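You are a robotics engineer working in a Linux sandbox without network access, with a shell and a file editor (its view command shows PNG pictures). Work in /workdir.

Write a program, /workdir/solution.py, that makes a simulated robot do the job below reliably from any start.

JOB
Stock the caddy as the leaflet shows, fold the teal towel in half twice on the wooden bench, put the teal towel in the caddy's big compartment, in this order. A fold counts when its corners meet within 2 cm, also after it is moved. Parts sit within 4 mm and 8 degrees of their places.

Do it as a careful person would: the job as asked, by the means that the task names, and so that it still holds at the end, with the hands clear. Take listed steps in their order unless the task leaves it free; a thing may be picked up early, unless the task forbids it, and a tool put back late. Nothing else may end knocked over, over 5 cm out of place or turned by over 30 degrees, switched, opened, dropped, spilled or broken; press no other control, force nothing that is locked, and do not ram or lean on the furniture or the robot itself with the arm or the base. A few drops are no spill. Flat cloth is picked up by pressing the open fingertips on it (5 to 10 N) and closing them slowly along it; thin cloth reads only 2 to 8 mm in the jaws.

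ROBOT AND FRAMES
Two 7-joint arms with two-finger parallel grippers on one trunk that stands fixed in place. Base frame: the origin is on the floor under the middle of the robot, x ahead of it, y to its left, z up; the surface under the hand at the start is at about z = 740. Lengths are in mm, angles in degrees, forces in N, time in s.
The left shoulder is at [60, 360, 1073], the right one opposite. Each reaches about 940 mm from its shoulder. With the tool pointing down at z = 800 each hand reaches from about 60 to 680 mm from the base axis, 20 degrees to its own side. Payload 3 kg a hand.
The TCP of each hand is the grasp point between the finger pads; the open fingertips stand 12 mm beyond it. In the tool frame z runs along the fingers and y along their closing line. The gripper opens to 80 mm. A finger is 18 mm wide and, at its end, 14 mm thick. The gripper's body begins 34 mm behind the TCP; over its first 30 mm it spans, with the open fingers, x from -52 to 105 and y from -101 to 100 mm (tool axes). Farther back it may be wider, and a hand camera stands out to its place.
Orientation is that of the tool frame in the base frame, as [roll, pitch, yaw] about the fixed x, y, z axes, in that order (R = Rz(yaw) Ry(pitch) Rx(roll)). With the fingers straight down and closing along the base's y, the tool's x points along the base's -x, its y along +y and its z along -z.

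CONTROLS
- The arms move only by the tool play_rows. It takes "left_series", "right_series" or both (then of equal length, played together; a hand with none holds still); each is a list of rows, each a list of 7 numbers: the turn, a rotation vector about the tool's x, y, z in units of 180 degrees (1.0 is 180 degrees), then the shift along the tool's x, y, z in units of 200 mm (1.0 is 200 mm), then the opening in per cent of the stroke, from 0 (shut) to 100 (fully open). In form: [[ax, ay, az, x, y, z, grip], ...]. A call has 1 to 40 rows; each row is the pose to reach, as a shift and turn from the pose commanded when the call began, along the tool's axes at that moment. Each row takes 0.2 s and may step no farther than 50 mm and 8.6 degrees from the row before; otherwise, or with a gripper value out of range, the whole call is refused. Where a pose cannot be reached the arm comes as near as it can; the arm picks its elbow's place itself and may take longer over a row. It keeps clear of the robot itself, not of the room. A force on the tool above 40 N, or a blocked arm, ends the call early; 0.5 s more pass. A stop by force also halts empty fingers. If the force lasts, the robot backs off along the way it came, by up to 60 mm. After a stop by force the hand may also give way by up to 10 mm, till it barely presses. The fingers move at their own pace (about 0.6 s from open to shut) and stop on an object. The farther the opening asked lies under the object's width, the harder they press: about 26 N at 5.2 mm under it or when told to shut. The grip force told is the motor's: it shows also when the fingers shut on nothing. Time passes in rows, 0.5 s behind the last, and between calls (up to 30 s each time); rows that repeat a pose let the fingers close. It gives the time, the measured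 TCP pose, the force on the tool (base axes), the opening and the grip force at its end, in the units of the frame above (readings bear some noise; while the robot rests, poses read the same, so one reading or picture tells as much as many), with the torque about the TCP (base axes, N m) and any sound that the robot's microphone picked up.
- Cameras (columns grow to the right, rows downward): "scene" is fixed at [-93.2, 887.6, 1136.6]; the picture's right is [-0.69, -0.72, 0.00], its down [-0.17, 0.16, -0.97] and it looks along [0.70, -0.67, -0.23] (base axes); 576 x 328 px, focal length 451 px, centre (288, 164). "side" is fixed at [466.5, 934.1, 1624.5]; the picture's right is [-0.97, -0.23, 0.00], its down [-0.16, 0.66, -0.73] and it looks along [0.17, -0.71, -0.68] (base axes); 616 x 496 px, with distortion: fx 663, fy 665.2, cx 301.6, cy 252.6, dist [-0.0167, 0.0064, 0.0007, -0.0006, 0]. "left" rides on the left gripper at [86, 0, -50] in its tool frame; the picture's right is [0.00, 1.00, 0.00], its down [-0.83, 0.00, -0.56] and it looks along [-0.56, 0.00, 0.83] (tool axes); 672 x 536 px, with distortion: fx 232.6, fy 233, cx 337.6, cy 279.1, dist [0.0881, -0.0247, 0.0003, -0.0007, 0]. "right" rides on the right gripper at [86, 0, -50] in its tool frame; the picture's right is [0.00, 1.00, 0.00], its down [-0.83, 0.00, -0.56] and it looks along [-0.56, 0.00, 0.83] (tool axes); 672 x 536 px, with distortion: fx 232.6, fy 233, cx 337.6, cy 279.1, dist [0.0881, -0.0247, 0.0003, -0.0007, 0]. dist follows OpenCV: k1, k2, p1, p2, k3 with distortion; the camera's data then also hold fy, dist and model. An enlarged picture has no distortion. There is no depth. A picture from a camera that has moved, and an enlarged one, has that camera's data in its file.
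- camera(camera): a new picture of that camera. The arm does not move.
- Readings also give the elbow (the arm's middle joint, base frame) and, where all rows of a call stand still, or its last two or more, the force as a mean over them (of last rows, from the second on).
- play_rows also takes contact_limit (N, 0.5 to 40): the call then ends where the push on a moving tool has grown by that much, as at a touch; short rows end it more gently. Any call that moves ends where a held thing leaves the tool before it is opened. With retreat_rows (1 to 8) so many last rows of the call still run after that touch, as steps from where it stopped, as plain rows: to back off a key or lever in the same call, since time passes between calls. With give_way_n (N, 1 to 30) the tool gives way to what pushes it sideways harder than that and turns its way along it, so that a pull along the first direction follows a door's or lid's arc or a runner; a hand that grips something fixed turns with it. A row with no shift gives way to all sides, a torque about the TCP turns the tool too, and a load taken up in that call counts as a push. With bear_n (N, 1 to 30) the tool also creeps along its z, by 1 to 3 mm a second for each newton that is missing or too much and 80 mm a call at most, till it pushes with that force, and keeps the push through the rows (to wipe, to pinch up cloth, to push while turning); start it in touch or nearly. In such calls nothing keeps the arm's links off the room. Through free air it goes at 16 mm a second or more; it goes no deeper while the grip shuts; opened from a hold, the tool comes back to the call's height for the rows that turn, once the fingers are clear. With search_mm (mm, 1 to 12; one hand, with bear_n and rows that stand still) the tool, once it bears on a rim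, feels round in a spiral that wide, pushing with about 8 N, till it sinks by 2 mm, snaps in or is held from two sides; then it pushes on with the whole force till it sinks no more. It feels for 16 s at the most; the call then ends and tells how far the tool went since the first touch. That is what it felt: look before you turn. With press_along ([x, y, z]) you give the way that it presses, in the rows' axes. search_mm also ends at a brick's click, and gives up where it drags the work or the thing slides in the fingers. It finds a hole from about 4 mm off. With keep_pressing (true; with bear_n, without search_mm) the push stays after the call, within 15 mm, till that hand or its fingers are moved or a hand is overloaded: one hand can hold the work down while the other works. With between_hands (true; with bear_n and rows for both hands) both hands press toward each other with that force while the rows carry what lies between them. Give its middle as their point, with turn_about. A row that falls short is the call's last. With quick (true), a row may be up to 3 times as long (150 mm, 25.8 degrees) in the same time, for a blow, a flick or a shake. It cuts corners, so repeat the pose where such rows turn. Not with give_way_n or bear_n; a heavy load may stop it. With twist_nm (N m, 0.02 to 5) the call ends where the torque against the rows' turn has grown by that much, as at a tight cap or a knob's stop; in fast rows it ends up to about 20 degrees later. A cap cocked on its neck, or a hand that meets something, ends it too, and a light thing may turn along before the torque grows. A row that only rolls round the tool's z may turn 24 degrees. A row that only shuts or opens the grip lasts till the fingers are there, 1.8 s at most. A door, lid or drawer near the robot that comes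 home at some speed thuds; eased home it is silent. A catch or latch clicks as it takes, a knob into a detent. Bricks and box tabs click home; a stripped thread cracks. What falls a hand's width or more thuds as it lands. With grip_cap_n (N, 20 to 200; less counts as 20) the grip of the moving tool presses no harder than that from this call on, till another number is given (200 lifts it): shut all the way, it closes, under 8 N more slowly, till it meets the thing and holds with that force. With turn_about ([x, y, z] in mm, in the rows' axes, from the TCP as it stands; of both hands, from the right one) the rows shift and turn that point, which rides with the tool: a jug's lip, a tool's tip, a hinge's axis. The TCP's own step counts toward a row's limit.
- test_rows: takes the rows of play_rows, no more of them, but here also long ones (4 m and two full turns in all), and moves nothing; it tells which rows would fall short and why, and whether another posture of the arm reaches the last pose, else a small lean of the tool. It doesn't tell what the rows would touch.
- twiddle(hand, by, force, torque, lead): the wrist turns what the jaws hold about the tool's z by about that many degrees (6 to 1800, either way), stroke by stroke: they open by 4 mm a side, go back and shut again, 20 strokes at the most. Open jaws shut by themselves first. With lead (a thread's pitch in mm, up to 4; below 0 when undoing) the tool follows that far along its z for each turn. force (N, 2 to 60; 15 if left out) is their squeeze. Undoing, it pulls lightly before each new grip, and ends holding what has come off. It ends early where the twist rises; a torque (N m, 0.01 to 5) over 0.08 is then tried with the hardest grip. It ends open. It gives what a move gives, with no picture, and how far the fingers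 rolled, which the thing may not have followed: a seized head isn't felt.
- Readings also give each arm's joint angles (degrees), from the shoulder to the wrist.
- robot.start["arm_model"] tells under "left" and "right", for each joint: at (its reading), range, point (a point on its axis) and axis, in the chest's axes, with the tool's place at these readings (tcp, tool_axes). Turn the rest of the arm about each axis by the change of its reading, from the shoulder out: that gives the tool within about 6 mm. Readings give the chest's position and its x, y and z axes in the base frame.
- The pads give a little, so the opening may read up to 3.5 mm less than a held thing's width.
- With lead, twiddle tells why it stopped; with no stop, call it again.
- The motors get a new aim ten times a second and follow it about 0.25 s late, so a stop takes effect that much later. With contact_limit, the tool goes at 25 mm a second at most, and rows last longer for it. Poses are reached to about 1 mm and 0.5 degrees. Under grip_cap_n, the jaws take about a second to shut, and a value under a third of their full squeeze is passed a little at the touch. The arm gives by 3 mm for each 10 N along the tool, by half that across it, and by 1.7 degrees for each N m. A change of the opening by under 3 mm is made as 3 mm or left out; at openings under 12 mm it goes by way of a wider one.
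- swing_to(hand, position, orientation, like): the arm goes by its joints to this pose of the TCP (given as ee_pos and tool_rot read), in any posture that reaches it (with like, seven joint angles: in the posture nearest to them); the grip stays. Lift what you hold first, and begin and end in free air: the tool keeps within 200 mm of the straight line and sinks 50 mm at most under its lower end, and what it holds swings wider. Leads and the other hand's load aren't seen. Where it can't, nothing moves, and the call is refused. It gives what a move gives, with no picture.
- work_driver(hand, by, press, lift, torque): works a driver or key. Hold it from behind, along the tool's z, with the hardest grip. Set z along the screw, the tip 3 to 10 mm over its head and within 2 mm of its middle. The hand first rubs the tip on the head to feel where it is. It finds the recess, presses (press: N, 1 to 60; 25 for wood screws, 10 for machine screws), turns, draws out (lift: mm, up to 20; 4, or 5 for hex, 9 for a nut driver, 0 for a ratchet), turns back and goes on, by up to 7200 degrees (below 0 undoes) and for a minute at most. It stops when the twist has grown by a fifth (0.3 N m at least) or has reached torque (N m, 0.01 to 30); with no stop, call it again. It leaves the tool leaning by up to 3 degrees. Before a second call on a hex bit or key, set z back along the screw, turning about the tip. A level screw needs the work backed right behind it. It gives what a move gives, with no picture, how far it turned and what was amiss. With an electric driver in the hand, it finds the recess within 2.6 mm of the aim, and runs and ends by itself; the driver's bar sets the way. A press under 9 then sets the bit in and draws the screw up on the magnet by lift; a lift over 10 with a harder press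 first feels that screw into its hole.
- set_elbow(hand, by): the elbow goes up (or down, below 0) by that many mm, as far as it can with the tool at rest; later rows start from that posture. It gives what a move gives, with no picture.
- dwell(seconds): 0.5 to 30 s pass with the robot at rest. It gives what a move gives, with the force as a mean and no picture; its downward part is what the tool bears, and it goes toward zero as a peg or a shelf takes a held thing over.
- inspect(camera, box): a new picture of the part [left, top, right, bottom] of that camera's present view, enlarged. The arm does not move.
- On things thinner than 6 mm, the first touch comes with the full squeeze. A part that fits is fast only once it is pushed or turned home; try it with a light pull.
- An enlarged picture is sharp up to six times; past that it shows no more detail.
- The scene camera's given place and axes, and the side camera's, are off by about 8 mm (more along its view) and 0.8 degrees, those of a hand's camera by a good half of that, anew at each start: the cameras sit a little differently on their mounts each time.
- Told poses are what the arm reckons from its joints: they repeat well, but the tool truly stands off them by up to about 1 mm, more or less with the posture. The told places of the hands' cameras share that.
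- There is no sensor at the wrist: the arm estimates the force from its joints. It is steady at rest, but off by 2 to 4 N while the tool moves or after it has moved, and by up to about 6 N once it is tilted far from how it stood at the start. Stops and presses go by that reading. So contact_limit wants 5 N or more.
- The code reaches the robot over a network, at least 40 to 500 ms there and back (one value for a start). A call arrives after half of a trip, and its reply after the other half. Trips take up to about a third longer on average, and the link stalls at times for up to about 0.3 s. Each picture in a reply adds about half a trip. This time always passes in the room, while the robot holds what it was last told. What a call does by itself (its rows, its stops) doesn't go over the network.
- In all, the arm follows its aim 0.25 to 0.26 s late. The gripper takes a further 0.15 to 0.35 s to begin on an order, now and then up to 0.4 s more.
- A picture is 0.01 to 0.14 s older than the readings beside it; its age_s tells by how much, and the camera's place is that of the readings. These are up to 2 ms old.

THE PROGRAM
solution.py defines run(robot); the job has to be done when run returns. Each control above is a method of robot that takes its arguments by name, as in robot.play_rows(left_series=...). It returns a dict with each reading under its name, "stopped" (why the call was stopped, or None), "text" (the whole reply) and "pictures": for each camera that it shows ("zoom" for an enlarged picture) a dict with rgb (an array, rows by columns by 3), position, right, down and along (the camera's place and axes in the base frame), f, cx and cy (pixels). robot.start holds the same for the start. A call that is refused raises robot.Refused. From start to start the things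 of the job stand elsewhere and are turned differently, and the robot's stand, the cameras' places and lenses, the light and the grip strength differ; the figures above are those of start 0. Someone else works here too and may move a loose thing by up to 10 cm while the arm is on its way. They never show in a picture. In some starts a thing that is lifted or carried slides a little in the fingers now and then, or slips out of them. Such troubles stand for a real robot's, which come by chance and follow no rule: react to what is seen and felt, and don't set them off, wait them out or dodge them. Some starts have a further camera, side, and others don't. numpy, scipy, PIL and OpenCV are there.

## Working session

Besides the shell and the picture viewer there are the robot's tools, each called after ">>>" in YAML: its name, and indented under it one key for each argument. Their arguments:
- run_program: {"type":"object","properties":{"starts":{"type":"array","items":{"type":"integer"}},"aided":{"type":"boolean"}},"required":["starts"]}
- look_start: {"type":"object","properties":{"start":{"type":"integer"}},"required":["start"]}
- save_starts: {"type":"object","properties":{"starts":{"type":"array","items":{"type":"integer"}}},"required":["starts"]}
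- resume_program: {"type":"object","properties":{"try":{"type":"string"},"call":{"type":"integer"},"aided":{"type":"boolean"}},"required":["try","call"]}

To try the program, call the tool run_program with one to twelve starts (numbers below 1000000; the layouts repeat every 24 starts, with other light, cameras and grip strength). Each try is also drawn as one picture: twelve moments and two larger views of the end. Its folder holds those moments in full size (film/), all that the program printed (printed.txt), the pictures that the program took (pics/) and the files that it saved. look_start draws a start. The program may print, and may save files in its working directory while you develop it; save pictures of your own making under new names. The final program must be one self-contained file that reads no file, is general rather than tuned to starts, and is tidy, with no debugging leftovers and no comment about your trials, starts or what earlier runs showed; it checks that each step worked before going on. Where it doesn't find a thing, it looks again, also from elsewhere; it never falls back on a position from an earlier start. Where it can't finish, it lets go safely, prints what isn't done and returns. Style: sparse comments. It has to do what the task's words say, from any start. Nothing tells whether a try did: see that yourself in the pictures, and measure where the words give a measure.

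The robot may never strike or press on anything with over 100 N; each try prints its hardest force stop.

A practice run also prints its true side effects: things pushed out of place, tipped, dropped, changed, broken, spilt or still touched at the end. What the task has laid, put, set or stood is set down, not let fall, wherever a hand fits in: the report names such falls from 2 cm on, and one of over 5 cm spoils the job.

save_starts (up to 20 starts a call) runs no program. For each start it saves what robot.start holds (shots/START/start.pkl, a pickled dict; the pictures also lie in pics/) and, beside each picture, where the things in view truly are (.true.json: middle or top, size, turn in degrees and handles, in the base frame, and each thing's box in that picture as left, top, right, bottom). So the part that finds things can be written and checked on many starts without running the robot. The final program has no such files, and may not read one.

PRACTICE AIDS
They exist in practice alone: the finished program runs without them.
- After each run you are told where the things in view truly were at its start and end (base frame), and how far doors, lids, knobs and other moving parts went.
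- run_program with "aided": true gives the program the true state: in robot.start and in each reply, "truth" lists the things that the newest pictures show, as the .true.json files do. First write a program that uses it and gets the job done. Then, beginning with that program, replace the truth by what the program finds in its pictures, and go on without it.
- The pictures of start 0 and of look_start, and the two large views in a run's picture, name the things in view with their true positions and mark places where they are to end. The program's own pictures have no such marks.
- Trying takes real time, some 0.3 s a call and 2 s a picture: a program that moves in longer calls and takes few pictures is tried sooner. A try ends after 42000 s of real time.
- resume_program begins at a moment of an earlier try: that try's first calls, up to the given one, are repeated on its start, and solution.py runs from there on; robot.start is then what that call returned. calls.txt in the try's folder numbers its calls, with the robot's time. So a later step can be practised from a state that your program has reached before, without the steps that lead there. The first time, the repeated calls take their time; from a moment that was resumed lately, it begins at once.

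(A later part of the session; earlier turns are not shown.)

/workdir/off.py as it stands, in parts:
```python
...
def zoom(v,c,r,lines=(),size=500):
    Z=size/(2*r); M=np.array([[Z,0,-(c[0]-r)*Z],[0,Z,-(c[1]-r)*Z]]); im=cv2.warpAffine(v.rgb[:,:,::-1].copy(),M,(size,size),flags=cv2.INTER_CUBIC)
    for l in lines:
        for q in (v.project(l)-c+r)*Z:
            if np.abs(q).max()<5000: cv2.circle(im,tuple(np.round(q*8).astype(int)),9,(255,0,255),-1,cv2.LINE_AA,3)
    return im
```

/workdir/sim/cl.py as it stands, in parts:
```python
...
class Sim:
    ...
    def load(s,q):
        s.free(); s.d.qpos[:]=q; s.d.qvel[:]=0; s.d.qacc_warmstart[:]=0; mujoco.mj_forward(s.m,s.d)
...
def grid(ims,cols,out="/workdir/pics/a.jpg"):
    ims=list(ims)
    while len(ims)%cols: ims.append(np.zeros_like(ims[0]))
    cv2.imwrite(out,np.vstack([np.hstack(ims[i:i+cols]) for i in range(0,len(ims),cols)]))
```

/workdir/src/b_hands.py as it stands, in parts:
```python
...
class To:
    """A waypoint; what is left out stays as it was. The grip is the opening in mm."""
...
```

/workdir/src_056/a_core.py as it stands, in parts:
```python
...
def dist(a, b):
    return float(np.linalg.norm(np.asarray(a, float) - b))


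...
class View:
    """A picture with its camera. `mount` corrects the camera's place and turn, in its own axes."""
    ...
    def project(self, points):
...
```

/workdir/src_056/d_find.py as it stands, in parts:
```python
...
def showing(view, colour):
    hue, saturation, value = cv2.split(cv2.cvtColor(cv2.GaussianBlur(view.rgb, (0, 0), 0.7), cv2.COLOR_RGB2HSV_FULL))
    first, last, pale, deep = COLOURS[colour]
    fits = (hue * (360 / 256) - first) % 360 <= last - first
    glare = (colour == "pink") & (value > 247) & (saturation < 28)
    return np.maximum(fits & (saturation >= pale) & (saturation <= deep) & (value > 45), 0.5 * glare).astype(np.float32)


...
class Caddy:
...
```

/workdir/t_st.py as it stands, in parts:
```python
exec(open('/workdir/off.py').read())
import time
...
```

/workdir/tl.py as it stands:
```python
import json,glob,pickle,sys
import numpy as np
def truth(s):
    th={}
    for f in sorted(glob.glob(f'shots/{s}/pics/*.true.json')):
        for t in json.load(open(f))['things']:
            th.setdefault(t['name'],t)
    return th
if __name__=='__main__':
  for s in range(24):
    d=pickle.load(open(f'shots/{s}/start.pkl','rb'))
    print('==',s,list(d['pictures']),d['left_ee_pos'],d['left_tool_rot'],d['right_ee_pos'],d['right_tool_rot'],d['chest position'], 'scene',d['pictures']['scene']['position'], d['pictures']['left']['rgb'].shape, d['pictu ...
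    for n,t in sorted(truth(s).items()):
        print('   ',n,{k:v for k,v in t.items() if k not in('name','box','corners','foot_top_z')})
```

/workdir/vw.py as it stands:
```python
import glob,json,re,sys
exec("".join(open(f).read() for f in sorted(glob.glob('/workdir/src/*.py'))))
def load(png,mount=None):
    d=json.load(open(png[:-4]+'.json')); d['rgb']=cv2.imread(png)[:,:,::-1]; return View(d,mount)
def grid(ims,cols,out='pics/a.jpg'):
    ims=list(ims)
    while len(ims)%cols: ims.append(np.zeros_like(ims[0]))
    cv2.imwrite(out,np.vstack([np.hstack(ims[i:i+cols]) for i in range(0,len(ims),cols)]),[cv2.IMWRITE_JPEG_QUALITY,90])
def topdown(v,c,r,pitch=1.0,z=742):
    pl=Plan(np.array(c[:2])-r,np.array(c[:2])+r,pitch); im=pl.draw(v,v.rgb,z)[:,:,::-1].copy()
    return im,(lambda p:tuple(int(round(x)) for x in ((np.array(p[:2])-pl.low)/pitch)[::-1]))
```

>>> run_program:
  starts: [0,1,3,5,7,9,11,13,16,18,20,22]
  aided: true

```text
start 0: the program ran to its end; ended at 415 s after 238 calls; force stops 0; side effects: none; picture: runs/057_start0/film.png
truly, at the start (base frame, mm): grey caddy middle [726.0, 94.0, 762.0], turned -110.0 degrees; green brush middle [652.0, 425.0, 758.0], turned -90.0 degrees; red brush middle [652.0, 385.0, 758.0], turned -90.0 degrees; yellow brush middle [652.0, 345.0, 758.0], turned -90.0 degrees; orange bottle middle [858.0, 419.0, 805.0], turned -90.0 degrees; blue bottle middle [858.0, 351.0, 805.0], turned -90.0 degrees; purple jar middle [784.0, 349.0, 768.0], turned -90.0 degrees; pink jar middle [784.0, 421.0, 768.0], turned -90.0 degrees; teal towel middle [691.0, -304.0, 759.0], its own corners [[695.0, -267.0, 742.0], [781.0, -342.0, 741.0], [719.0, -344.0, 783.0], [552.0, -250.0, 741.0]], 34%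 lying open; wooden bench top [930.0, 150.0, 740.0], turned -90.0 degrees; caddy's big compartment top [712.0, 136.0, 744.0], turned -110.0 degrees
truly, at the end (base frame, mm): grey caddy middle [707.0, 92.0, 762.0], turned -110.0 degrees; green brush middle [869.0, 34.0, 770.0], turned 66.0 degrees; red brush middle [761.0, 145.0, 770.0], turned 107.0 degrees; yellow brush middle [806.0, 56.0, 821.0], turned -142.0 degrees; orange bottle middle [770.0, -46.0, 805.0], turned -132.0 degrees; blue bottle middle [773.0, 245.0, 758.0], turned 71.0 degrees; purple jar middle [687.0, -15.0, 768.0], turned -86.0 degrees; pink jar middle [858.0, 381.0, 766.0], turned 92.0 degrees; teal towel middle [691.0, -304.0, 759.0], its own corners [[695.0, -267.0, 742.0], [781.0, -342.0, 741.0], [719.0, -344.0, 783.0], [552.0, -250.0, 741.0]], 34% lying open; wooden bench top [930.0, 150.0, 740.0], turned -90.0 degrees; caddy's big compartment top [693.0, 135.0, 744.0], turned -110.0 degrees; white drying tray middle [730.0, 385.0, 749.0], turned -90.0 degrees; caddy leaflet middle [1059.0, 86.0, 873.0], turned -90.0 degrees

start 1: the program ran to its end; ended at 428 s after 224 calls; force stops 0; side effects: none; picture: runs/057_start1/film.png
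truly, at the start (base frame, mm): grey caddy middle [780.0, 45.0, 762.0], turned -123.0 degrees; green brush middle [702.0, 375.0, 758.0], turned -90.0 degrees; red brush middle [702.0, 335.0, 758.0], turned -90.0 degrees; yellow brush middle [702.0, 295.0, 758.0], turned -90.0 degrees; orange bottle middle [876.0, 518.0, 801.0], turned 46.0 degrees; blue bottle middle [908.0, 301.0, 805.0], turned -90.0 degrees; purple jar middle [834.0, 299.0, 768.0], turned -90.0 degrees; pink jar middle [834.0, 371.0, 768.0], turned -90.0 degrees; teal towel middle [733.0, -300.0, 762.0], its own corners [[749.0, -280.0, 741.0], [816.0, -365.0, 744.0], [764.0, -330.0, 788.0], [599.0, -251.0, 741.0]], 29% lying open; wooden bench top [980.0, 100.0, 740.0], turned -90.0 degrees; caddy's big compartment top [776.0, 89.0, 744.0], turned -123.0 degrees
truly, at the end (base frame, mm): grey caddy middle [788.0, 27.0, 762.0], turned -129.0 degrees; green brush middle [842.0, -75.0, 821.0], turned -138.0 degrees; red brush middle [898.0, -5.0, 821.0], turned -144.0 degrees; yellow brush middle [660.0, 192.0, 766.0], turned -85.0 degrees; orange bottle middle [801.0, -124.0, 805.0], turned 57.0 degrees; blue bottle middle [908.0, 301.0, 805.0], turned -90.0 degrees; purple jar middle [778.0, 304.0, 768.0], turned -91.0 degrees; pink jar middle [655.0, -9.0, 774.0], turned -136.0 degrees; teal towel middle [733.0, -300.0, 762.0], its own corners [[749.0, -280.0, 741.0], [816.0, -365.0, 744.0], [764.0, -330.0, 788.0], [599.0, -251.0, 741.0]], 29% lying open; wooden bench top [980.0, 100.0, 740.0], turned -90.0 degrees; caddy's big compartment top [788.0, 72.0, 744.0], turned -129.0 degrees; white drying tray middle [780.0, 335.0, 749.0], turned -90.0 degrees

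start 3: the program ran to its end; ended at 388 s after 208 calls; force stops 0; side effects: none; picture: runs/057_start3/film.png
truly, at the start (base frame, mm): grey caddy middle [744.0, 43.0, 762.0], turned 105.0 degrees; green brush middle [652.0, 375.0, 758.0], turned -90.0 degrees; red brush middle [652.0, 335.0, 758.0], turned -90.0 degrees; yellow brush middle [652.0, 295.0, 758.0], turned -90.0 degrees; orange bottle middle [860.0, 420.0, 801.0], turned -21.0 degrees; blue bottle middle [846.0, 293.0, 805.0], turned 167.0 degrees; purple jar middle [784.0, 299.0, 768.0], turned -90.0 degrees; pink jar middle [784.0, 371.0, 768.0], turned -90.0 degrees; teal towel middle [671.0, -364.0, 758.0], its own corners [[691.0, -338.0, 741.0], [737.0, -435.0, 741.0], [688.0, -403.0, 791.0], [577.0, -264.0, 741.0]], 29% lying open; wooden bench top [930.0, 100.0, 740.0], turned -90.0 degrees; caddy's big compartment top [780.0, 16.0, 744.0], turned 105.0 degrees; white drying tray middle [730.0, 334.0, 749.0], turned -90.0 degrees
truly, at the end (base frame, mm): grey caddy middle [744.0, 42.0, 762.0], turned 105.0 degrees; green brush middle [628.0, 58.0, 821.0], turned -84.0 degrees; red brush middle [652.0, -29.0, 821.0], turned 138.0 degrees; yellow brush middle [656.0, 298.0, 759.0], turned -88.0 degrees; orange bottle middle [613.0, 119.0, 805.0], turned -48.0 degrees; blue bottle middle [845.0, 293.0, 805.0], turned 173.0 degrees; purple jar middle [784.0, 299.0, 768.0], turned -90.0 degrees; pink jar middle [787.0, 301.0, 816.0], turned -93.0 degrees; teal towel middle [671.0, -364.0, 758.0], its own corners [[691.0, -338.0, 741.0], [737.0, -435.0, 741.0], [688.0, -403.0, 791.0], [577.0, -264.0, 741.0]], 29% lying open; wooden bench top [930.0, 100.0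, 740.0], turned -90.0 degrees; caddy's big compartment top [780.0, 16.0, 744.0], turned 105.0 degrees

start 5: the program ran to its end; ended at 491 s after 242 calls; force stops 0; side effects: none; picture: runs/057_start5/film.png
truly, at the start (base frame, mm): grey caddy middle [735.0, -21.0, 762.0], turned -162.0 degrees; green brush middle [652.0, 275.0, 758.0], turned -90.0 degrees; red brush middle [652.0, 235.0, 758.0], turned -90.0 degrees; yellow brush middle [652.0, 195.0, 758.0], turned -90.0 degrees; orange bottle middle [821.0, 390.0, 801.0], turned 63.0 degrees; blue bottle middle [858.0, 201.0, 805.0], turned -90.0 degrees; purple jar middle [784.0, 199.0, 768.0], turned -90.0 degrees; pink jar middle [784.0, 271.0, 768.0], turned -90.0 degrees; teal towel middle [709.0, -463.0, 763.0], its own corners [[725.0, -443.0, 741.0], [760.0, -536.0, 741.0], [735.0, -499.0, 793.0], [600.0, -396.0, 741.0]], 26% lying open; wooden bench top [930.0, 0.0, 740.0], turned -90.0 degrees; caddy's big compartment top [759.0, 16.0, 744.0], turned -162.0 degrees; white drying tray middle [730.0, 235.0, 749.0], turned -90.0 degrees
truly, at the end (base frame, mm): grey caddy middle [717.0, -21.0, 762.0], turned -161.0 degrees; green brush middle [651.0, 275.0, 758.0], turned -90.0 degrees; red brush middle [652.0, 234.0, 758.0], turned -90.0 degrees; yellow brush middle [751.0, -121.0, 821.0], turned -152.0 degrees; orange bottle middle [620.0, 127.0, 758.0], turned 90.0 degrees; blue bottle middle [853.0, -88.0, 805.0], turned -73.0 degrees; purple jar middle [621.0, -73.0, 768.0], turned -178.0 degrees; pink jar middle [740.0, 155.0, 772.0], turned 16.0 degrees; teal towel middle [709.0, -463.0, 763.0], its own corners [[725.0, -443.0, 741.0], [760.0, -536.0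, 741.0], [735.0, -499.0, 793.0], [600.0, -396.0, 741.0]], 26% lying open; wooden bench top [930.0, 0.0, 740.0], turned -90.0 degrees; caddy's big compartment top [741.0, 17.0, 744.0], turned -161.0 degrees; white drying tray middle [730.0, 235.0, 749.0], turned -90.0 degrees; caddy leaflet middle [1045.0, 11.0, 873.0], turned -88.0 degrees

start 7: the program ran to its end; ended at 360 s after 207 calls; force stops 0; side effects: none; picture: runs/057_start7/film.png
truly, at the start (base frame, mm): grey caddy middle [733.0, 38.0, 762.0], turned 27.0 degrees; green brush middle [652.0, 375.0, 758.0], turned -90.0 degrees; red brush middle [652.0, 335.0, 758.0], turned -90.0 degrees; yellow brush middle [652.0, 295.0, 758.0], turned -90.0 degrees; orange bottle middle [858.0, 369.0, 805.0], turned -90.0 degrees; blue bottle middle [843.0, 291.0, 805.0], turned 85.0 degrees; purple jar middle [784.0, 299.0, 768.0], turned -90.0 degrees; pink jar middle [784.0, 371.0, 768.0], turned -90.0 degrees; teal towel middle [748.0, -288.0, 762.0], its own corners [[769.0, -292.0, 741.0], [812.0, -361.0, 741.0], [767.0, -331.0, 794.0], [670.0, -170.0, 741.0]], 31% lying open; wooden bench top [930.0, 100.0, 740.0], turned -90.0 degrees; caddy's big compartment top [714.0, -2.0, 744.0], turned 27.0 degrees; white drying tray middle [730.0, 335.0, 749.0], turned -90.0 degrees
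truly, at the end (base frame, mm): grey caddy middle [713.0, 36.0, 762.0], turned 26.0 degrees; green brush middle [652.0, 375.0, 758.0], turned -90.0 degrees; red brush middle [626.0, 15.0, 768.0], turned 171.0 degrees; yellow brush middle [666.0, 131.0, 821.0], turned -173.0 degrees; orange bottle middle [763.0, 179.0, 805.0], turned -83.0 degrees; blue bottle middle [569.0, 83.0, 805.0], turned 15.0 degrees; purple jar middle [802.0, 108.0, 776.0], turned -32.0 degrees; pink jar middle [841.0, 341.0, 768.0], turned -90.0 degrees; teal towel middle [748.0, -288.0, 762.0], its own corners [[769.0, -292.0, 741.0], [812.0, -361.0, 741.0], [767.0, -331.0, 794.0], [670.0, -170.0, 741.0]], 31% lying open; wooden bench top [930.0, 100.0, 740.0], turned -90.0 degrees; caddy's big compartment top [694.0, -5.0, 744.0], turned 26.0 degrees; caddy leaflet middle [1044.0, 26.0, 873.0], turned -89.0 degrees; white drying tray middle [730.0, 335.0, 749.0], turned -90.0 degrees

start 9: the program ran to its end; ended at 391 s after 210 calls; force stops 0; side effects: caddy pink was dropped, not set down; caddy purple was dropped, not set down; caddy orange was dropped, not set down; picture: runs/057_start9/film.png
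truly, at the start (base frame, mm): grey caddy middle [795.0, 101.0, 762.0], turned -110.0 degrees; green brush middle [702.0, 425.0, 758.0], turned -90.0 degrees; red brush middle [702.0, 385.0, 758.0], turned -90.0 degrees; yellow brush middle [702.0, 345.0, 758.0], turned -90.0 degrees; orange bottle middle [916.0, 526.0, 801.0], turned 66.0 degrees; blue bottle middle [908.0, 351.0, 805.0], turned -90.0 degrees; purple jar middle [834.0, 349.0, 768.0], turned -90.0 degrees; pink jar middle [834.0, 421.0, 768.0], turned -90.0 degrees; teal towel middle [753.0, -281.0, 761.0], its own corners [[775.0, -280.0, 741.0], [816.0, -344.0, 756.0], [765.0, -334.0, 781.0], [689.0, -170.0, 741.0]], 28% lying open; wooden bench top [980.0, 150.0, 740.0], turned -90.0 degrees; caddy's big compartment top [780.0, 144.0, 744.0], turned -110.0 degrees; white drying tray middle [780.0, 385.0, 749.0], turned -90.0 degrees
truly, at the end (base frame, mm): grey caddy middle [758.0, 104.0, 762.0], turned -109.0 degrees; green brush middle [844.0, 27.0, 821.0], turned -149.0 degrees; red brush middle [746.0, 274.0, 749.0], turned 70.0 degrees; yellow brush middle [859.0, 69.0, 821.0], turned -161.0 degrees; orange bottle middle [824.0, -33.0, 805.0], turned 68.0 degrees; blue bottle middle [894.0, 171.0, 805.0], turned -83.0 degrees; purple jar middle [742.0, -5.0, 768.0], turned -177.0 degrees; pink jar middle [684.0, 104.0, 768.0], turned -121.0 degrees; teal towel middle [753.0, -281.0, 761.0], its own corners [[775.0, -280.0, 741.0], [816.0, -344.0, 756.0], [765.0, -334.0, 781.0], [689.0, -170.0, 741.0]], 28% lying open; wooden bench top [980.0, 150.0, 740.0], turned -90.0 degrees; caddy's big compartment top [743.0, 146.0, 744.0], turned -109.0 degrees; white drying tray middle [781.0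, 386.0, 749.0], turned -90.0 degrees

start 11: the program ran to its end; ended at 388 s after 209 calls; force stops 0; side effects: caddy yellow on the floor; picture: runs/057_start11/film.png
truly, at the start (base frame, mm): grey caddy middle [736.0, -32.0, 762.0], turned 68.0 degrees; green brush middle [652.0, 325.0, 758.0], turned -90.0 degrees; red brush middle [652.0, 285.0, 758.0], turned -90.0 degrees; yellow brush middle [652.0, 245.0, 758.0], turned -90.0 degrees; orange bottle middle [880.0, 420.0, 801.0], turned 165.0 degrees; blue bottle middle [859.0, 260.0, 805.0], turned -90.0 degrees; purple jar middle [784.0, 249.0, 768.0], turned -90.0 degrees; pink jar middle [784.0, 321.0, 768.0], turned -90.0 degrees; teal towel middle [685.0, -424.0, 759.0], its own corners [[706.0, -407.0, 741.0], [684.0, -513.0, 741.0], [671.0, -486.0, 798.0], [614.0, -301.0, 741.0]], 28% lying open; wooden bench top [930.0, 50.0, 740.0], turned -90.0 degrees; caddy's big compartment top [749.0, -75.0, 744.0], turned 68.0 degrees; white drying tray middle [730.0, 285.0, 749.0], turned -90.0 degrees
truly, at the end (base frame, mm): grey caddy middle [736.0, -32.0, 762.0], turned 68.0 degrees; green brush middle [654.0, 51.0, 821.0], turned -163.0 degrees; red brush middle [620.0, -33.0, 821.0], turned -180.0 degrees; yellow brush middle [-32.0, 313.0, 9.0], turned -3.0 degrees; orange bottle middle [679.0, 108.0, 805.0], turned 130.0 degrees; blue bottle middle [863.0, 260.0, 805.0], turned -94.0 degrees; purple jar middle [759.0, 75.0, 768.0], turned -117.0 degrees; pink jar middle [842.0, 317.0, 766.0], turned -7.0 degrees; teal towel middle [685.0, -424.0, 759.0], its own corners [[706.0, -407.0, 741.0], [684.0, -513.0, 741.0], [671.0, -486.0, 798.0], [614.0, -301.0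, 741.0]], 28% lying open; wooden bench top [930.0, 50.0, 740.0], turned -90.0 degrees; caddy's big compartment top [749.0, -75.0, 744.0], turned 68.0 degrees; white drying tray middle [730.0, 284.0, 749.0], turned -90.0 degrees; caddy leaflet middle [1078.0, 146.0, 873.0], turned -97.0 degrees

start 13: the program ran to its end; ended at 379 s after 187 calls; force stops 1, the hardest at 40 N; side effects: none; picture: runs/057_start13/film.png
truly, at the start (base frame, mm): grey caddy middle [702.0, 123.0, 762.0], turned -78.0 degrees; green brush middle [652.0, 425.0, 758.0], turned -90.0 degrees; red brush middle [652.0, 385.0, 758.0], turned -90.0 degrees; yellow brush middle [652.0, 345.0, 758.0], turned -90.0 degrees; orange bottle middle [853.0, 526.0, 801.0], turned 115.0 degrees; blue bottle middle [858.0, 351.0, 805.0], turned -90.0 degrees; purple jar middle [784.0, 349.0, 768.0], turned -90.0 degrees; pink jar middle [784.0, 421.0, 768.0], turned -90.0 degrees; teal towel middle [670.0, -253.0, 761.0], its own corners [[688.0, -242.0, 741.0], [750.0, -300.0, 741.0], [687.0, -294.0, 800.0], [565.0, -172.0, 741.0]], 29% lying open; wooden bench top [930.0, 150.0, 740.0], turned -90.0 degrees; caddy's big compartment top [668.0, 151.0, 744.0], turned -78.0 degrees
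truly, at the end (base frame, mm): grey caddy middle [702.0, 123.0, 762.0], turned -78.0 degrees; green brush middle [816.0, 101.0, 821.0], turned -127.0 degrees; red brush middle [798.0, 189.0, 821.0], turned -85.0 degrees; yellow brush middle [858.0, 103.0, 749.0], turned 2.0 degrees; orange bottle middle [910.0, 169.0, 758.0], turned 172.0 degrees; blue bottle middle [785.0, 251.0, 805.0], turned -92.0 degrees; purple jar middle [746.0, 28.0, 775.0], turned -90.0 degrees; pink jar middle [787.0, 418.0, 768.0], turned -90.0 degrees; teal towel middle [670.0, -253.0, 761.0], its own corners [[688.0, -242.0, 741.0], [750.0, -300.0, 741.0], [687.0, -294.0, 800.0], [565.0, -172.0, 741.0]], 29% lying open; wooden bench top [930.0, 150.0, 740.0], turned -90.0 degrees; caddy's big compartment top [668.0, 151.0, 744.0], turned -78.0 degrees; white drying tray middle [730.0, 385.0, 749.0], turned -90.0 degrees; caddy leaflet middle [1044.0, 278.0, 873.0], turned -97.0 degrees

start 16: the program ran to its end; ended at 343 s after 204 calls; force stops 1, the hardest at 40 N; side effects: none; picture: runs/057_start16/film.png
truly, at the start (base frame, mm): grey caddy middle [730.0, -27.0, 762.0], turned 8.0 degrees; green brush middle [652.0, 325.0, 758.0], turned -90.0 degrees; red brush middle [652.0, 285.0, 758.0], turned -90.0 degrees; yellow brush middle [652.0, 245.0, 758.0], turned -90.0 degrees; orange bottle middle [858.0, 319.0, 805.0], turned -90.0 degrees; blue bottle middle [845.0, 202.0, 801.0], turned -33.0 degrees; purple jar middle [784.0, 249.0, 768.0], turned -90.0 degrees; pink jar middle [784.0, 321.0, 768.0], turned -90.0 degrees; teal towel middle [712.0, -384.0, 760.0], its own corners [[727.0, -360.0, 741.0], [802.0, -414.0, 754.0], [753.0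, -421.0, 765.0], [597.0, -332.0, 741.0]], 31% lying open; wooden bench top [930.0, 50.0, 740.0], turned -90.0 degrees; caddy's big compartment top [699.0, -59.0, 744.0], turned 8.0 degrees; white drying tray middle [730.0, 285.0, 749.0], turned -90.0 degrees
truly, at the end (base frame, mm): grey caddy middle [730.0, -27.0, 762.0], turned 8.0 degrees; green brush middle [797.0, 117.0, 780.0], turned 156.0 degrees; red brush middle [672.0, 73.0, 821.0], turned -126.0 degrees; yellow brush middle [716.0, 80.0, 821.0], turned -177.0 degrees; orange bottle middle [824.0, 93.0, 805.0], turned -86.0 degrees; blue bottle middle [676.0, 137.0, 758.0], turned -80.0 degrees; purple jar middle [787.0, 254.0, 768.0], turned -90.0 degrees; pink jar middle [647.0, -24.0, 768.0], turned -101.0 degrees; teal towel middle [712.0, -384.0, 760.0], its own corners [[727.0, -360.0, 741.0], [802.0, -414.0, 754.0], [753.0, -421.0, 765.0], [597.0, -332.0, 741.0]], 31% lying open; wooden bench top [930.0, 50.0, 740.0], turned -90.0 degrees; caddy's big compartment top [699.0, -59.0, 744.0], turned 8.0 degrees; white drying tray middle [730.0, 284.0, 749.0], turned -90.0 degrees; caddy leaflet middle [1033.0, -7.0, 873.0], turned -84.0 degrees

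start 18: the program ran to its end; ended at 381 s after 221 calls; force stops 0; side effects: caddy pink was dropped, not set down; caddy purple was dropped, not set down; caddy orange was dropped, not set down; picture: runs/057_start18/film.png
truly, at the start (base frame, mm): grey caddy middle [738.0, -57.0, 762.0], turned 124.0 degrees; green brush middle [652.0, 275.0, 758.0], turned -90.0 degrees; red brush middle [652.0, 235.0, 758.0], turned -90.0 degrees; yellow brush middle [652.0, 195.0, 758.0], turned -90.0 degrees; orange bottle middle [839.0, 383.0, 801.0], turned 124.0 degrees; blue bottle middle [858.0, 201.0, 805.0], turned -90.0 degrees; purple jar middle [784.0, 199.0, 768.0], turned -90.0 degrees; pink jar middle [784.0, 271.0, 768.0], turned -90.0 degrees; teal towel middle [714.0, -494.0, 761.0], its own corners [[724.0, -475.0, 741.0], [806.0, -534.0, 741.0], [747.0, -526.0, 787.0], [582.0, -446.0, 741.0]], 31% lying open; wooden bench top [930.0, 0.0, 740.0], turned -90.0 degrees; caddy's big compartment top [780.0, -71.0, 744.0], turned 124.0 degrees; white drying tray middle [730.0, 235.0, 749.0], turned -90.0 degrees
truly, at the end (base frame, mm): grey caddy middle [738.0, -57.0, 762.0], turned 124.0 degrees; green brush middle [766.0, -127.0, 753.0], turned 72.0 degrees; red brush middle [604.0, 161.0, 749.0], turned 88.0 degrees; yellow brush middle [650.0, -117.0, 821.0], turned -111.0 degrees; orange bottle middle [683.0, 26.0, 780.0], turned 117.0 degrees; blue bottle middle [708.0, -206.0, 805.0], turned -111.0 degrees; purple jar middle [705.0, 144.0, 762.0], turned -116.0 degrees; pink jar middle [775.0, 87.0, 779.0], turned -156.0 degrees; teal towel middle [714.0, -494.0, 761.0], its own corners [[724.0, -475.0, 741.0],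 [806.0, -534.0, 741.0], [747.0, -526.0, 787.0], [582.0, -446.0, 741.0]], 31% lying open; wooden bench top [930.0, 0.0, 740.0], turned -90.0 degrees; caddy's big compartment top [780.0, -71.0, 744.0], turned 124.0 degrees; white drying tray middle [730.0, 237.0, 749.0], turned -90.0 degrees; caddy leaflet middle [1075.0, 63.0, 873.0], turned -98.0 degrees

start 20: the program ran to its end; ended at 324 s after 179 calls; force stops 0; side effects: none; picture: runs/057_start20/film.png
truly, at the start (base frame, mm): grey caddy middle [748.0, 154.0, 762.0], turned -124.0 degrees; green brush middle [652.0, 475.0, 758.0], turned -90.0 degrees; red brush middle [652.0, 435.0, 758.0], turned -90.0 degrees; yellow brush middle [652.0, 395.0, 758.0], turned -90.0 degrees; orange bottle middle [855.0, 454.0, 805.0], turned -99.0 degrees; blue bottle middle [858.0, 401.0, 805.0], turned -90.0 degrees; purple jar middle [784.0, 399.0, 768.0], turned -90.0 degrees; pink jar middle [784.0, 471.0, 768.0], turned -90.0 degrees; teal towel middle [675.0, -213.0, 759.0], its own corners [[693.0, -212.0, 741.0], [728.0, -285.0, 741.0], [656.0, -280.0, 775.0], [610.0, -79.0, 741.0]], 32% lying open; wooden bench top [930.0, 200.0, 740.0], turned -90.0 degrees; caddy's big compartment top [744.0, 199.0, 744.0], turned -124.0 degrees
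truly, at the end (base frame, mm): grey caddy middle [749.0, 155.0, 762.0], turned -124.0 degrees; green brush middle [713.0, 152.0, 753.0], turned -159.0 degrees; red brush middle [918.0, 121.0, 749.0], turned -19.0 degrees; yellow brush middle [838.0, 95.0, 821.0], turned -134.0 degrees; orange bottle middle [802.0, 135.0, 805.0], turned -127.0 degrees; blue bottle middle [899.0, 186.0, 805.0], turned -150.0 degrees; purple jar middle [707.0, 54.0, 768.0], turned -145.0 degrees; pink jar middle [784.0, 471.0, 768.0], turned -90.0 degrees; teal towel middle [675.0, -213.0, 759.0], its own corners [[693.0, -212.0, 741.0], [728.0, -285.0, 741.0], [656.0, -280.0, 775.0], [610.0, -79.0, 741.0]], 32% lying open; wooden bench top [930.0, 200.0, 740.0], turned -90.0 degrees; caddy's big compartment top [745.0, 199.0, 744.0], turned -124.0 degrees; caddy leaflet middle [1063.0, 181.0, 873.0], turned -90.0 degrees; white drying tray middle [730.0, 435.0, 749.0], turned -90.0 degrees

start 22: the program ran to its end; ended at 362 s after 205 calls; force stops 0; side effects: none; picture: runs/057_start22/film.png
truly, at the start (base frame, mm): grey caddy middle [702.0, 162.0, 762.0], turned -80.0 degrees; green brush middle [652.0, 475.0, 758.0], turned -90.0 degrees; red brush middle [652.0, 435.0, 758.0], turned -90.0 degrees; yellow brush middle [652.0, 395.0, 758.0], turned -90.0 degrees; orange bottle middle [825.0, 577.0, 801.0], turned 90.0 degrees; blue bottle middle [858.0, 401.0, 805.0], turned -90.0 degrees; purple jar middle [784.0, 399.0, 768.0], turned -90.0 degrees; pink jar middle [784.0, 471.0, 768.0], turned -90.0 degrees; teal towel middle [669.0, -221.0, 759.0], its own corners [[694.0, -191.0, 741.0], [755.0, -284.0, 741.0], [635.0, -312.0, 767.0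], [578.0, -135.0, 741.0]], 35% lying open; wooden bench top [930.0, 200.0, 740.0], turned -90.0 degrees; caddy's big compartment top [668.0, 192.0, 744.0], turned -80.0 degrees; white drying tray middle [730.0, 435.0, 749.0], turned -90.0 degrees
truly, at the end (base frame, mm): grey caddy middle [692.0, 163.0, 762.0], turned -79.0 degrees; green brush middle [806.0, 139.0, 821.0], turned -123.0 degrees; red brush middle [790.0, 227.0, 821.0], turned -88.0 degrees; yellow brush middle [929.0, 156.0, 749.0], turned -150.0 degrees; orange bottle middle [825.0, 577.0, 801.0], turned 90.0 degrees; blue bottle middle [778.0, 289.0, 805.0], turned -116.0 degrees; purple jar middle [732.0, 61.0, 768.0], turned -147.0 degrees; pink jar middle [642.0, 39.0, 774.0], turned -107.0 degrees; teal towel middle [669.0, -221.0, 759.0], its own corners [[694.0, -191.0, 741.0], [755.0, -284.0, 741.0], [635.0, -312.0, 767.0], [578.0, -135.0, 741.0]], 35% lying open; wooden bench top [930.0, 200.0, 740.0], turned -90.0 degrees; caddy's big compartment top [658.0, 192.0, 744.0], turned -79.0 degrees
```

```bash
cd /workdir; for d in runs/057_*; do grep -H "DROP\|FAIL\|force on the tool rose\|40 N" $d/log.txt | sed 's/runs.057_start//; s/.log.txt:/ /' | awk '{$3="";print}' | cut -c1-120; done
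```

```text
0 56  VIEWFAIL -80 the left hand could not go on (out of reach)
0 60  DROP green 21 of 26 lost [781,43,952] -> [869,34,770] 107 in caddy [-2,171]
0 110  DROP red 18 of 27 lost [754,207,956] -> [761,146,770] 104 in caddy [-68.9,31.6]
0 168  VIEWFAIL -80 the left hand could not go on (out of reach)
0 172  DROP blue 8 of 14 lost [848,221,946] -> [773,245,758] 90 in caddy [-166,8]
0 235  VIEWFAIL -80 the left hand could not go on (out of reach)
0 238  DROP pink 6 of 25 lost [763,371,951] -> [858,381,766] 88 in caddy [-323,40]
1 81  FAILED red the red brush is not in its socket
1 118  DROP yellow 13 of 25 lost [752,151,963] -> [659,192,767] 74 in caddy [-57,-193]
1 224  DROP pink 21 of 22 lost [661,-7,830] -> [655,-9,774] 25 in caddy [113,-79]
11 68  DROP yellow 16 of 27 lost [628,136,961] -> [-32,313,9] 88 in caddy [32,842]
11 114  VIEWFAIL -80 the left hand could not go on (out of reach)
11 118  DROP blue 4 of 24 lost [860,258,948] -> [863,260,805] 0 in caddy [319,-8]
11 173  VIEWFAIL -80 the left hand could not go on (out of reach)
11 176  DROP pink 7 of 20 lost [804,227,951] -> [842,317,766] 88 in caddy [364,33]
13 68  DROP yellow 22 of 26 lost [805,144,951] -> [859,154,771] 108 in caddy [2,160]
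13 114  VIEWFAIL -80 the left hand could not go on (out of reach)
13 118  DROP orange 14 of 23 lost [837,202,951] -> [910,169,758] 90 in caddy [-2,213]
13 125  stopped stopped in row 2 (left hand): the force on the tool passed its limit at 40 N (the readings are from afte
13 162  DROP purple 18 of 21 lost [744,21,891] -> [746,28,775] 39 in caddy [102,24]
13 187  DROP pink 2 of 25 lost [784,421,886] -> [787,418,768] 0 in caddy [-271,145]
16 52  DROP green 19 of 27 lost [722,160,954] -> [796,117,780] 86 in caddy [85,135]
16 102  DROP red 25 of 26 lost [672,73,854] -> [671,73,821] 0 in caddy [-45,108]
16 129  stopped stopped in row 1 (left hand): the force on the tool passed its limit at 40 N (the readings are from afte
16 146  DROP blue 9 of 17 lost [713,125,952] -> [676,137,758] 90 in caddy [-32,170]
16 174  DROP pink 20 of 21 lost [649,-23,830] -> [647,-24,768] 0 in caddy [-81.8,13.8]
16 204  DROP purple 3 of 18 lost [783,247,920] -> [787,254,768] 0 in caddy [93,272]
18 49  DROP red 13 of 31 lost [632,183,976] -> [604,161,749] 88 in caddy [256,-12]
18 113  DROP green 21 of 25 lost [623,-81,951] -> [766,-127,753] 88 in caddy [-74.2,13.7]
18 171  DROP orange 18 of 23 lost [604,0,952] -> [689,59,777] 97 in caddy [123,-25]
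18 196  DROP pink 11 of 15 lost [740,75,922] -> [775,87,779] 96 in caddy [98,-112]
18 221  DROP purple 9 of 17 lost [706,88,951] -> [705,144,762] 88 in caddy [185,-85]
20 46  VIEWFAIL -80 the left hand could not go on (out of reach)
20 61  VIEWFAIL -80 the left hand could not go on (out of reach)
20 64  DROP red 20 of 26 lost [829,179,951] -> [917,121,749] 88 in caddy [-65,159]
20 114  DROP green 19 of 26 lost [770,147,951] -> [712,152,753] 88 in caddy [21.9,-29.2]
20 156  VIEWFAIL -80 the left hand could not go on (out of reach)
20 160  DROP orange 17 of 24 lost [796,89,945] -> [801,135,805] 0 in caddy [-12.1,53.2]
22 82  VIEWFAIL -80 the left hand could not go on (out of reach)
22 85  DROP yellow 24 of 26 lost [809,181,885] -> [929,156,749] 88 in caddy [45,222]
22 132  VIEWFAIL -80 the left hand could not go on (out of reach)
22 136  DROP orange 2 of 24 lost [823,578,886] -> [825,577,801] 0 in caddy [-383,205]
22 180  DROP purple 20 of 21 lost [731,60,830] -> [732,61,768] 0 in caddy [107,20]
22 205  DROP pink 23 of 25 lost [636,43,860] -> [642,39,774] 25 in caddy [113,-72]
3 70  DROP yellow 7 of 25 lost [613,275,984] -> [656,298,759] 92 in caddy [270,16]
3 116  VIEWFAIL -80 the left hand could not go on (out of reach)
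3 120  DROP blue 4 of 21 lost [844,291,944] -> [845,293,805] 0 in caddy [216,-165]
3 164  DROP pink 8 of 15 lost [787,234,952] -> [787,301,816] 0 in caddy [238,-111]
3 208  FAILED purple not found: the purple jar
5 59  DROP red 3 of 27 lost [614,234,889] -> [652,234,758] 90 in caddy [-21,-263]
5 109  DROP green 4 of 28 lost [613,275,921] -> [651,275,758] 90 in caddy [-32,-301]
5 189  DROP orange 12 of 28 lost [750,173,952] -> [620,147,758] 90 in caddy [39,-189]
5 242  DROP pink 10 of 24 lost [666,117,950] -> [740,155,772] 151 in caddy [-79,-160]
7 59  DROP green 3 of 31 lost [615,376,890] -> [652,375,758] 90 in caddy [96,330]
7 115  DROP red 24 of 26 lost [625,112,887] -> [626,15,768] 102 in caddy [-87.2,19.8]
7 162  DROP blue 19 of 20 lost [568,85,853] -> [569,83,805] 0 in caddy [-108,106]
7 203  VIEWFAIL -80 the left hand could not go on (out of reach)
7 207  DROP purple 14 of 16 lost [800,102,860] -> [802,108,776] 60 in caddy [112,24]
9 78  DROP red 13 of 26 lost [745,287,965] -> [746,274,749] 88 in caddy [-156,-72]
9 125  VIEWFAIL -80 the left hand could not go on (out of reach)
9 129  DROP orange 27 of 28 lost [825,-35,850] -> [825,-35,805] 0 in caddy [107,108]
9 185  DROP purple 21 of 23 lost [739,-3,862] -> [742,-5,768] 0 in caddy [108,22]
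9 210  DROP pink 18 of 25 lost [672,78,952] -> [684,104,768] 0 in caddy [24.7,-69]
```

```bash
cd /workdir && cat > drops.py <<'E'
exec(open('/workdir/off.py').read())
def mkview(d):
    v=View.__new__(View); v.__dict__.update(d); v.rgb=np.ascontiguousarray(v.rgb[...,:3].astype(np.uint8)); return v
def all_drops():
    out=[]
    for f in sorted(glob.glob('runs/057_*/drops.pkl'),key=lambda f:int(f.split('start')[1].split('/')[0])):
        for d in pickle.load(open(f,'rb')):
            d['run']=f.split('start')[1].split('/')[0]
            for k in ('first','second'):
                d[k+'_poses']=[To(p,R) for _,p,R in d[k]]; d[k]=[mkview(v) for v,_,_ in d[k]]
            d['caddy']=Caddy(*d['caddy']); out.append(d)
    return out
def label(im,t): cv2.putText(im,t,(3,14),0,.5,(0,0,255),1,cv2.LINE_AA); return im
E
cat > t_d0.py <<'E'
exec(open('drops.py').read())
D=all_drops(); ims=[]
for i,d in enumerate(D):
    t=d['truth']
    if not t or t['centre'][2]<700: continue
    vs=d['second'] or d['first']; c=np.array(t['centre'])
    v=max(vs,key=lambda v:(v.eye-c)[2]/dist(v.eye,c)-2*(v.project(c)[1]>350))
    ims.append(label(zoom(v,v.project(c),85*v.f[0]/((c-v.eye)@v.axes[:,2]),size=220),f"{i} s{d['run']} {d['colour']} {t['tilt']}"))
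grid(ims,9)
E
python3 t_d0.py
```

```text
(no output)
```

View /workdir/pics/a.jpg

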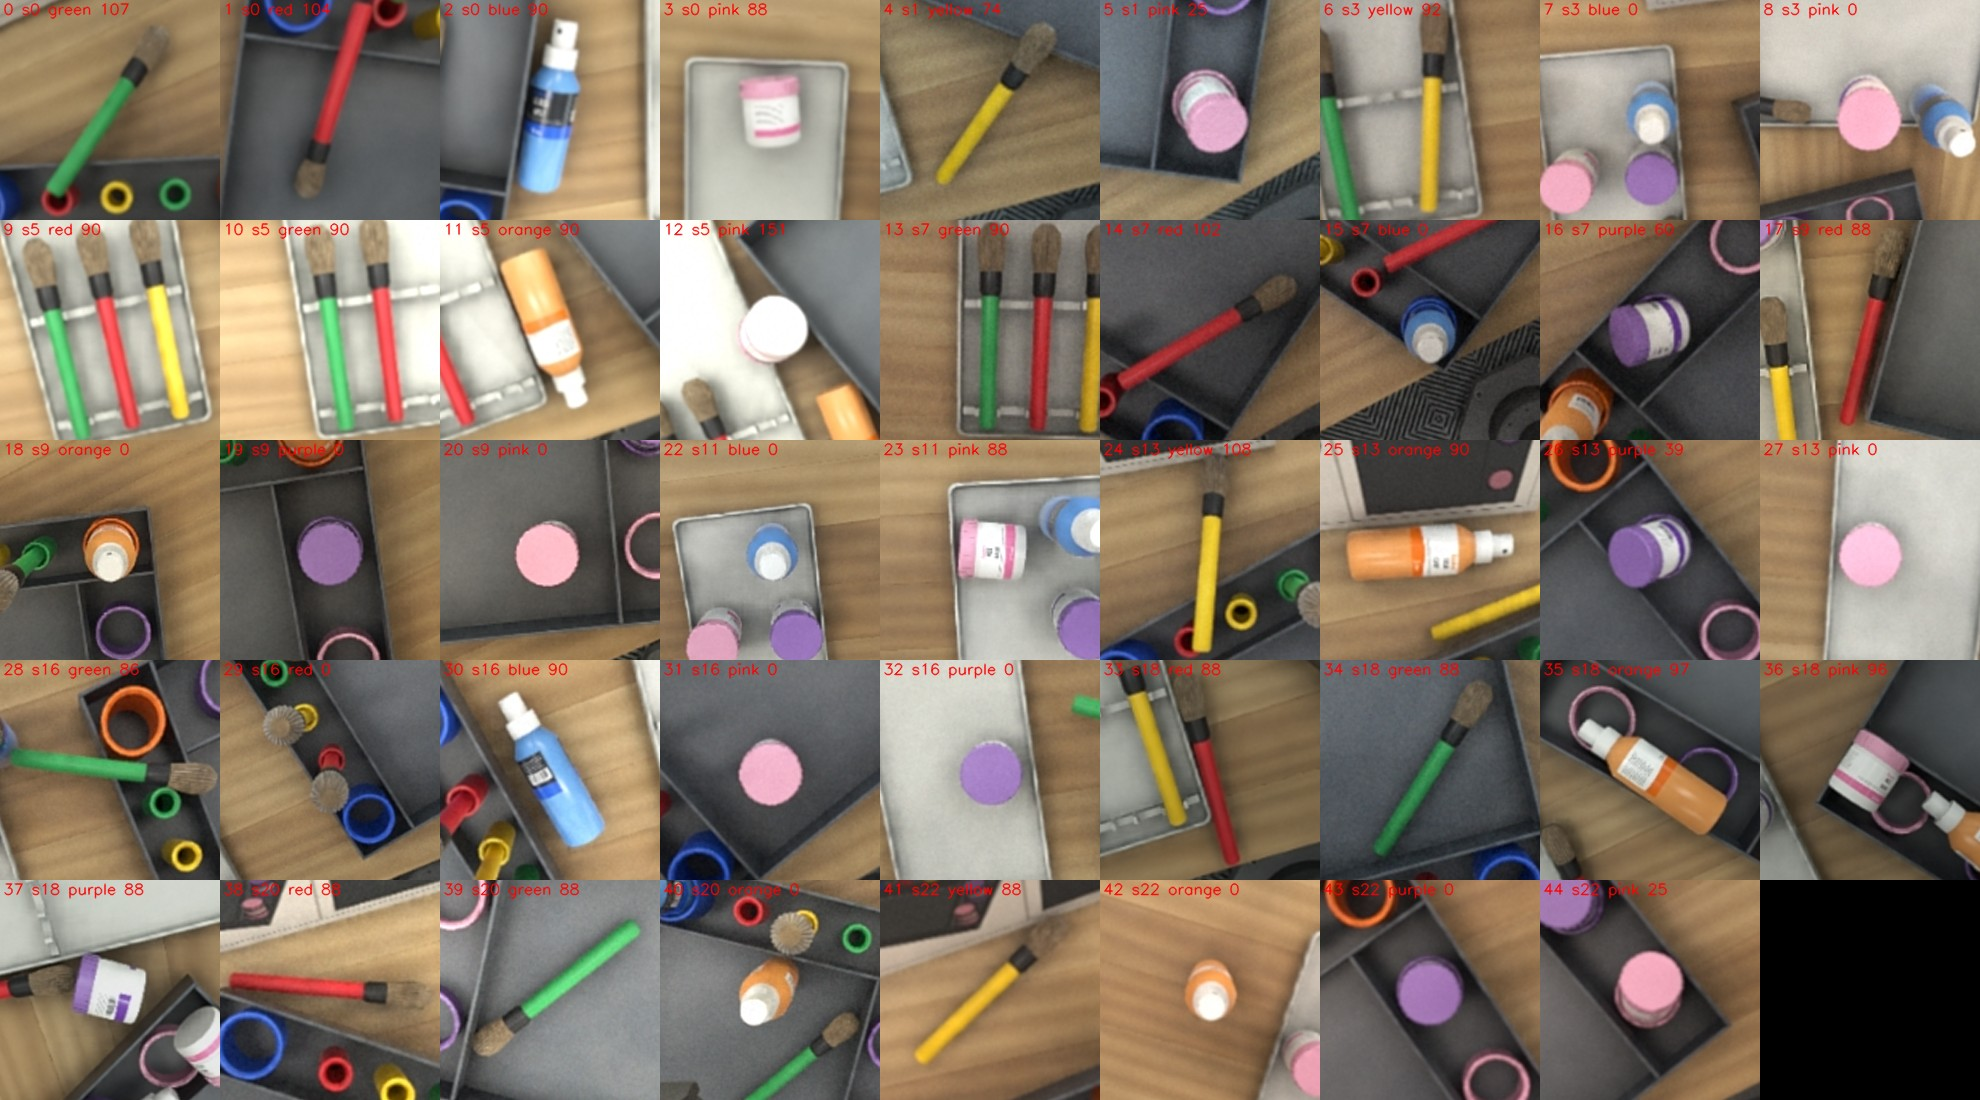

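```bash
cd /workdir && cat > t_d1.py <<'E'
exec(open('drops.py').read())
D=all_drops(); ims=[]
for i in (2,30,11,25,35,3,23,12,37,16):
    d=D[i]; t=d['truth']; vs=d['second'] or d['first']; c=np.array(t['centre'])
    for v in (vs[0],vs[-1]):
        r=75*v.f[0]/((c-v.eye)@v.axes[:,2])
        ims.append(zoom(v,v.project(c),r,size=200))
        w=copy(v); h,s,val=cv2.split(cv2.cvtColor(v.rgb,cv2.COLOR_RGB2HSV_FULL))
        w.rgb=np.dstack([showing(v,d['colour'])*255,(s<45)*(val>120)*110,(val<60)*200]).astype(np.uint8)
        ims.append(zoom(w,v.project(c),r,size=200))
grid(ims,8)
E
python3 t_d1.py
```

```text
(no output)
```

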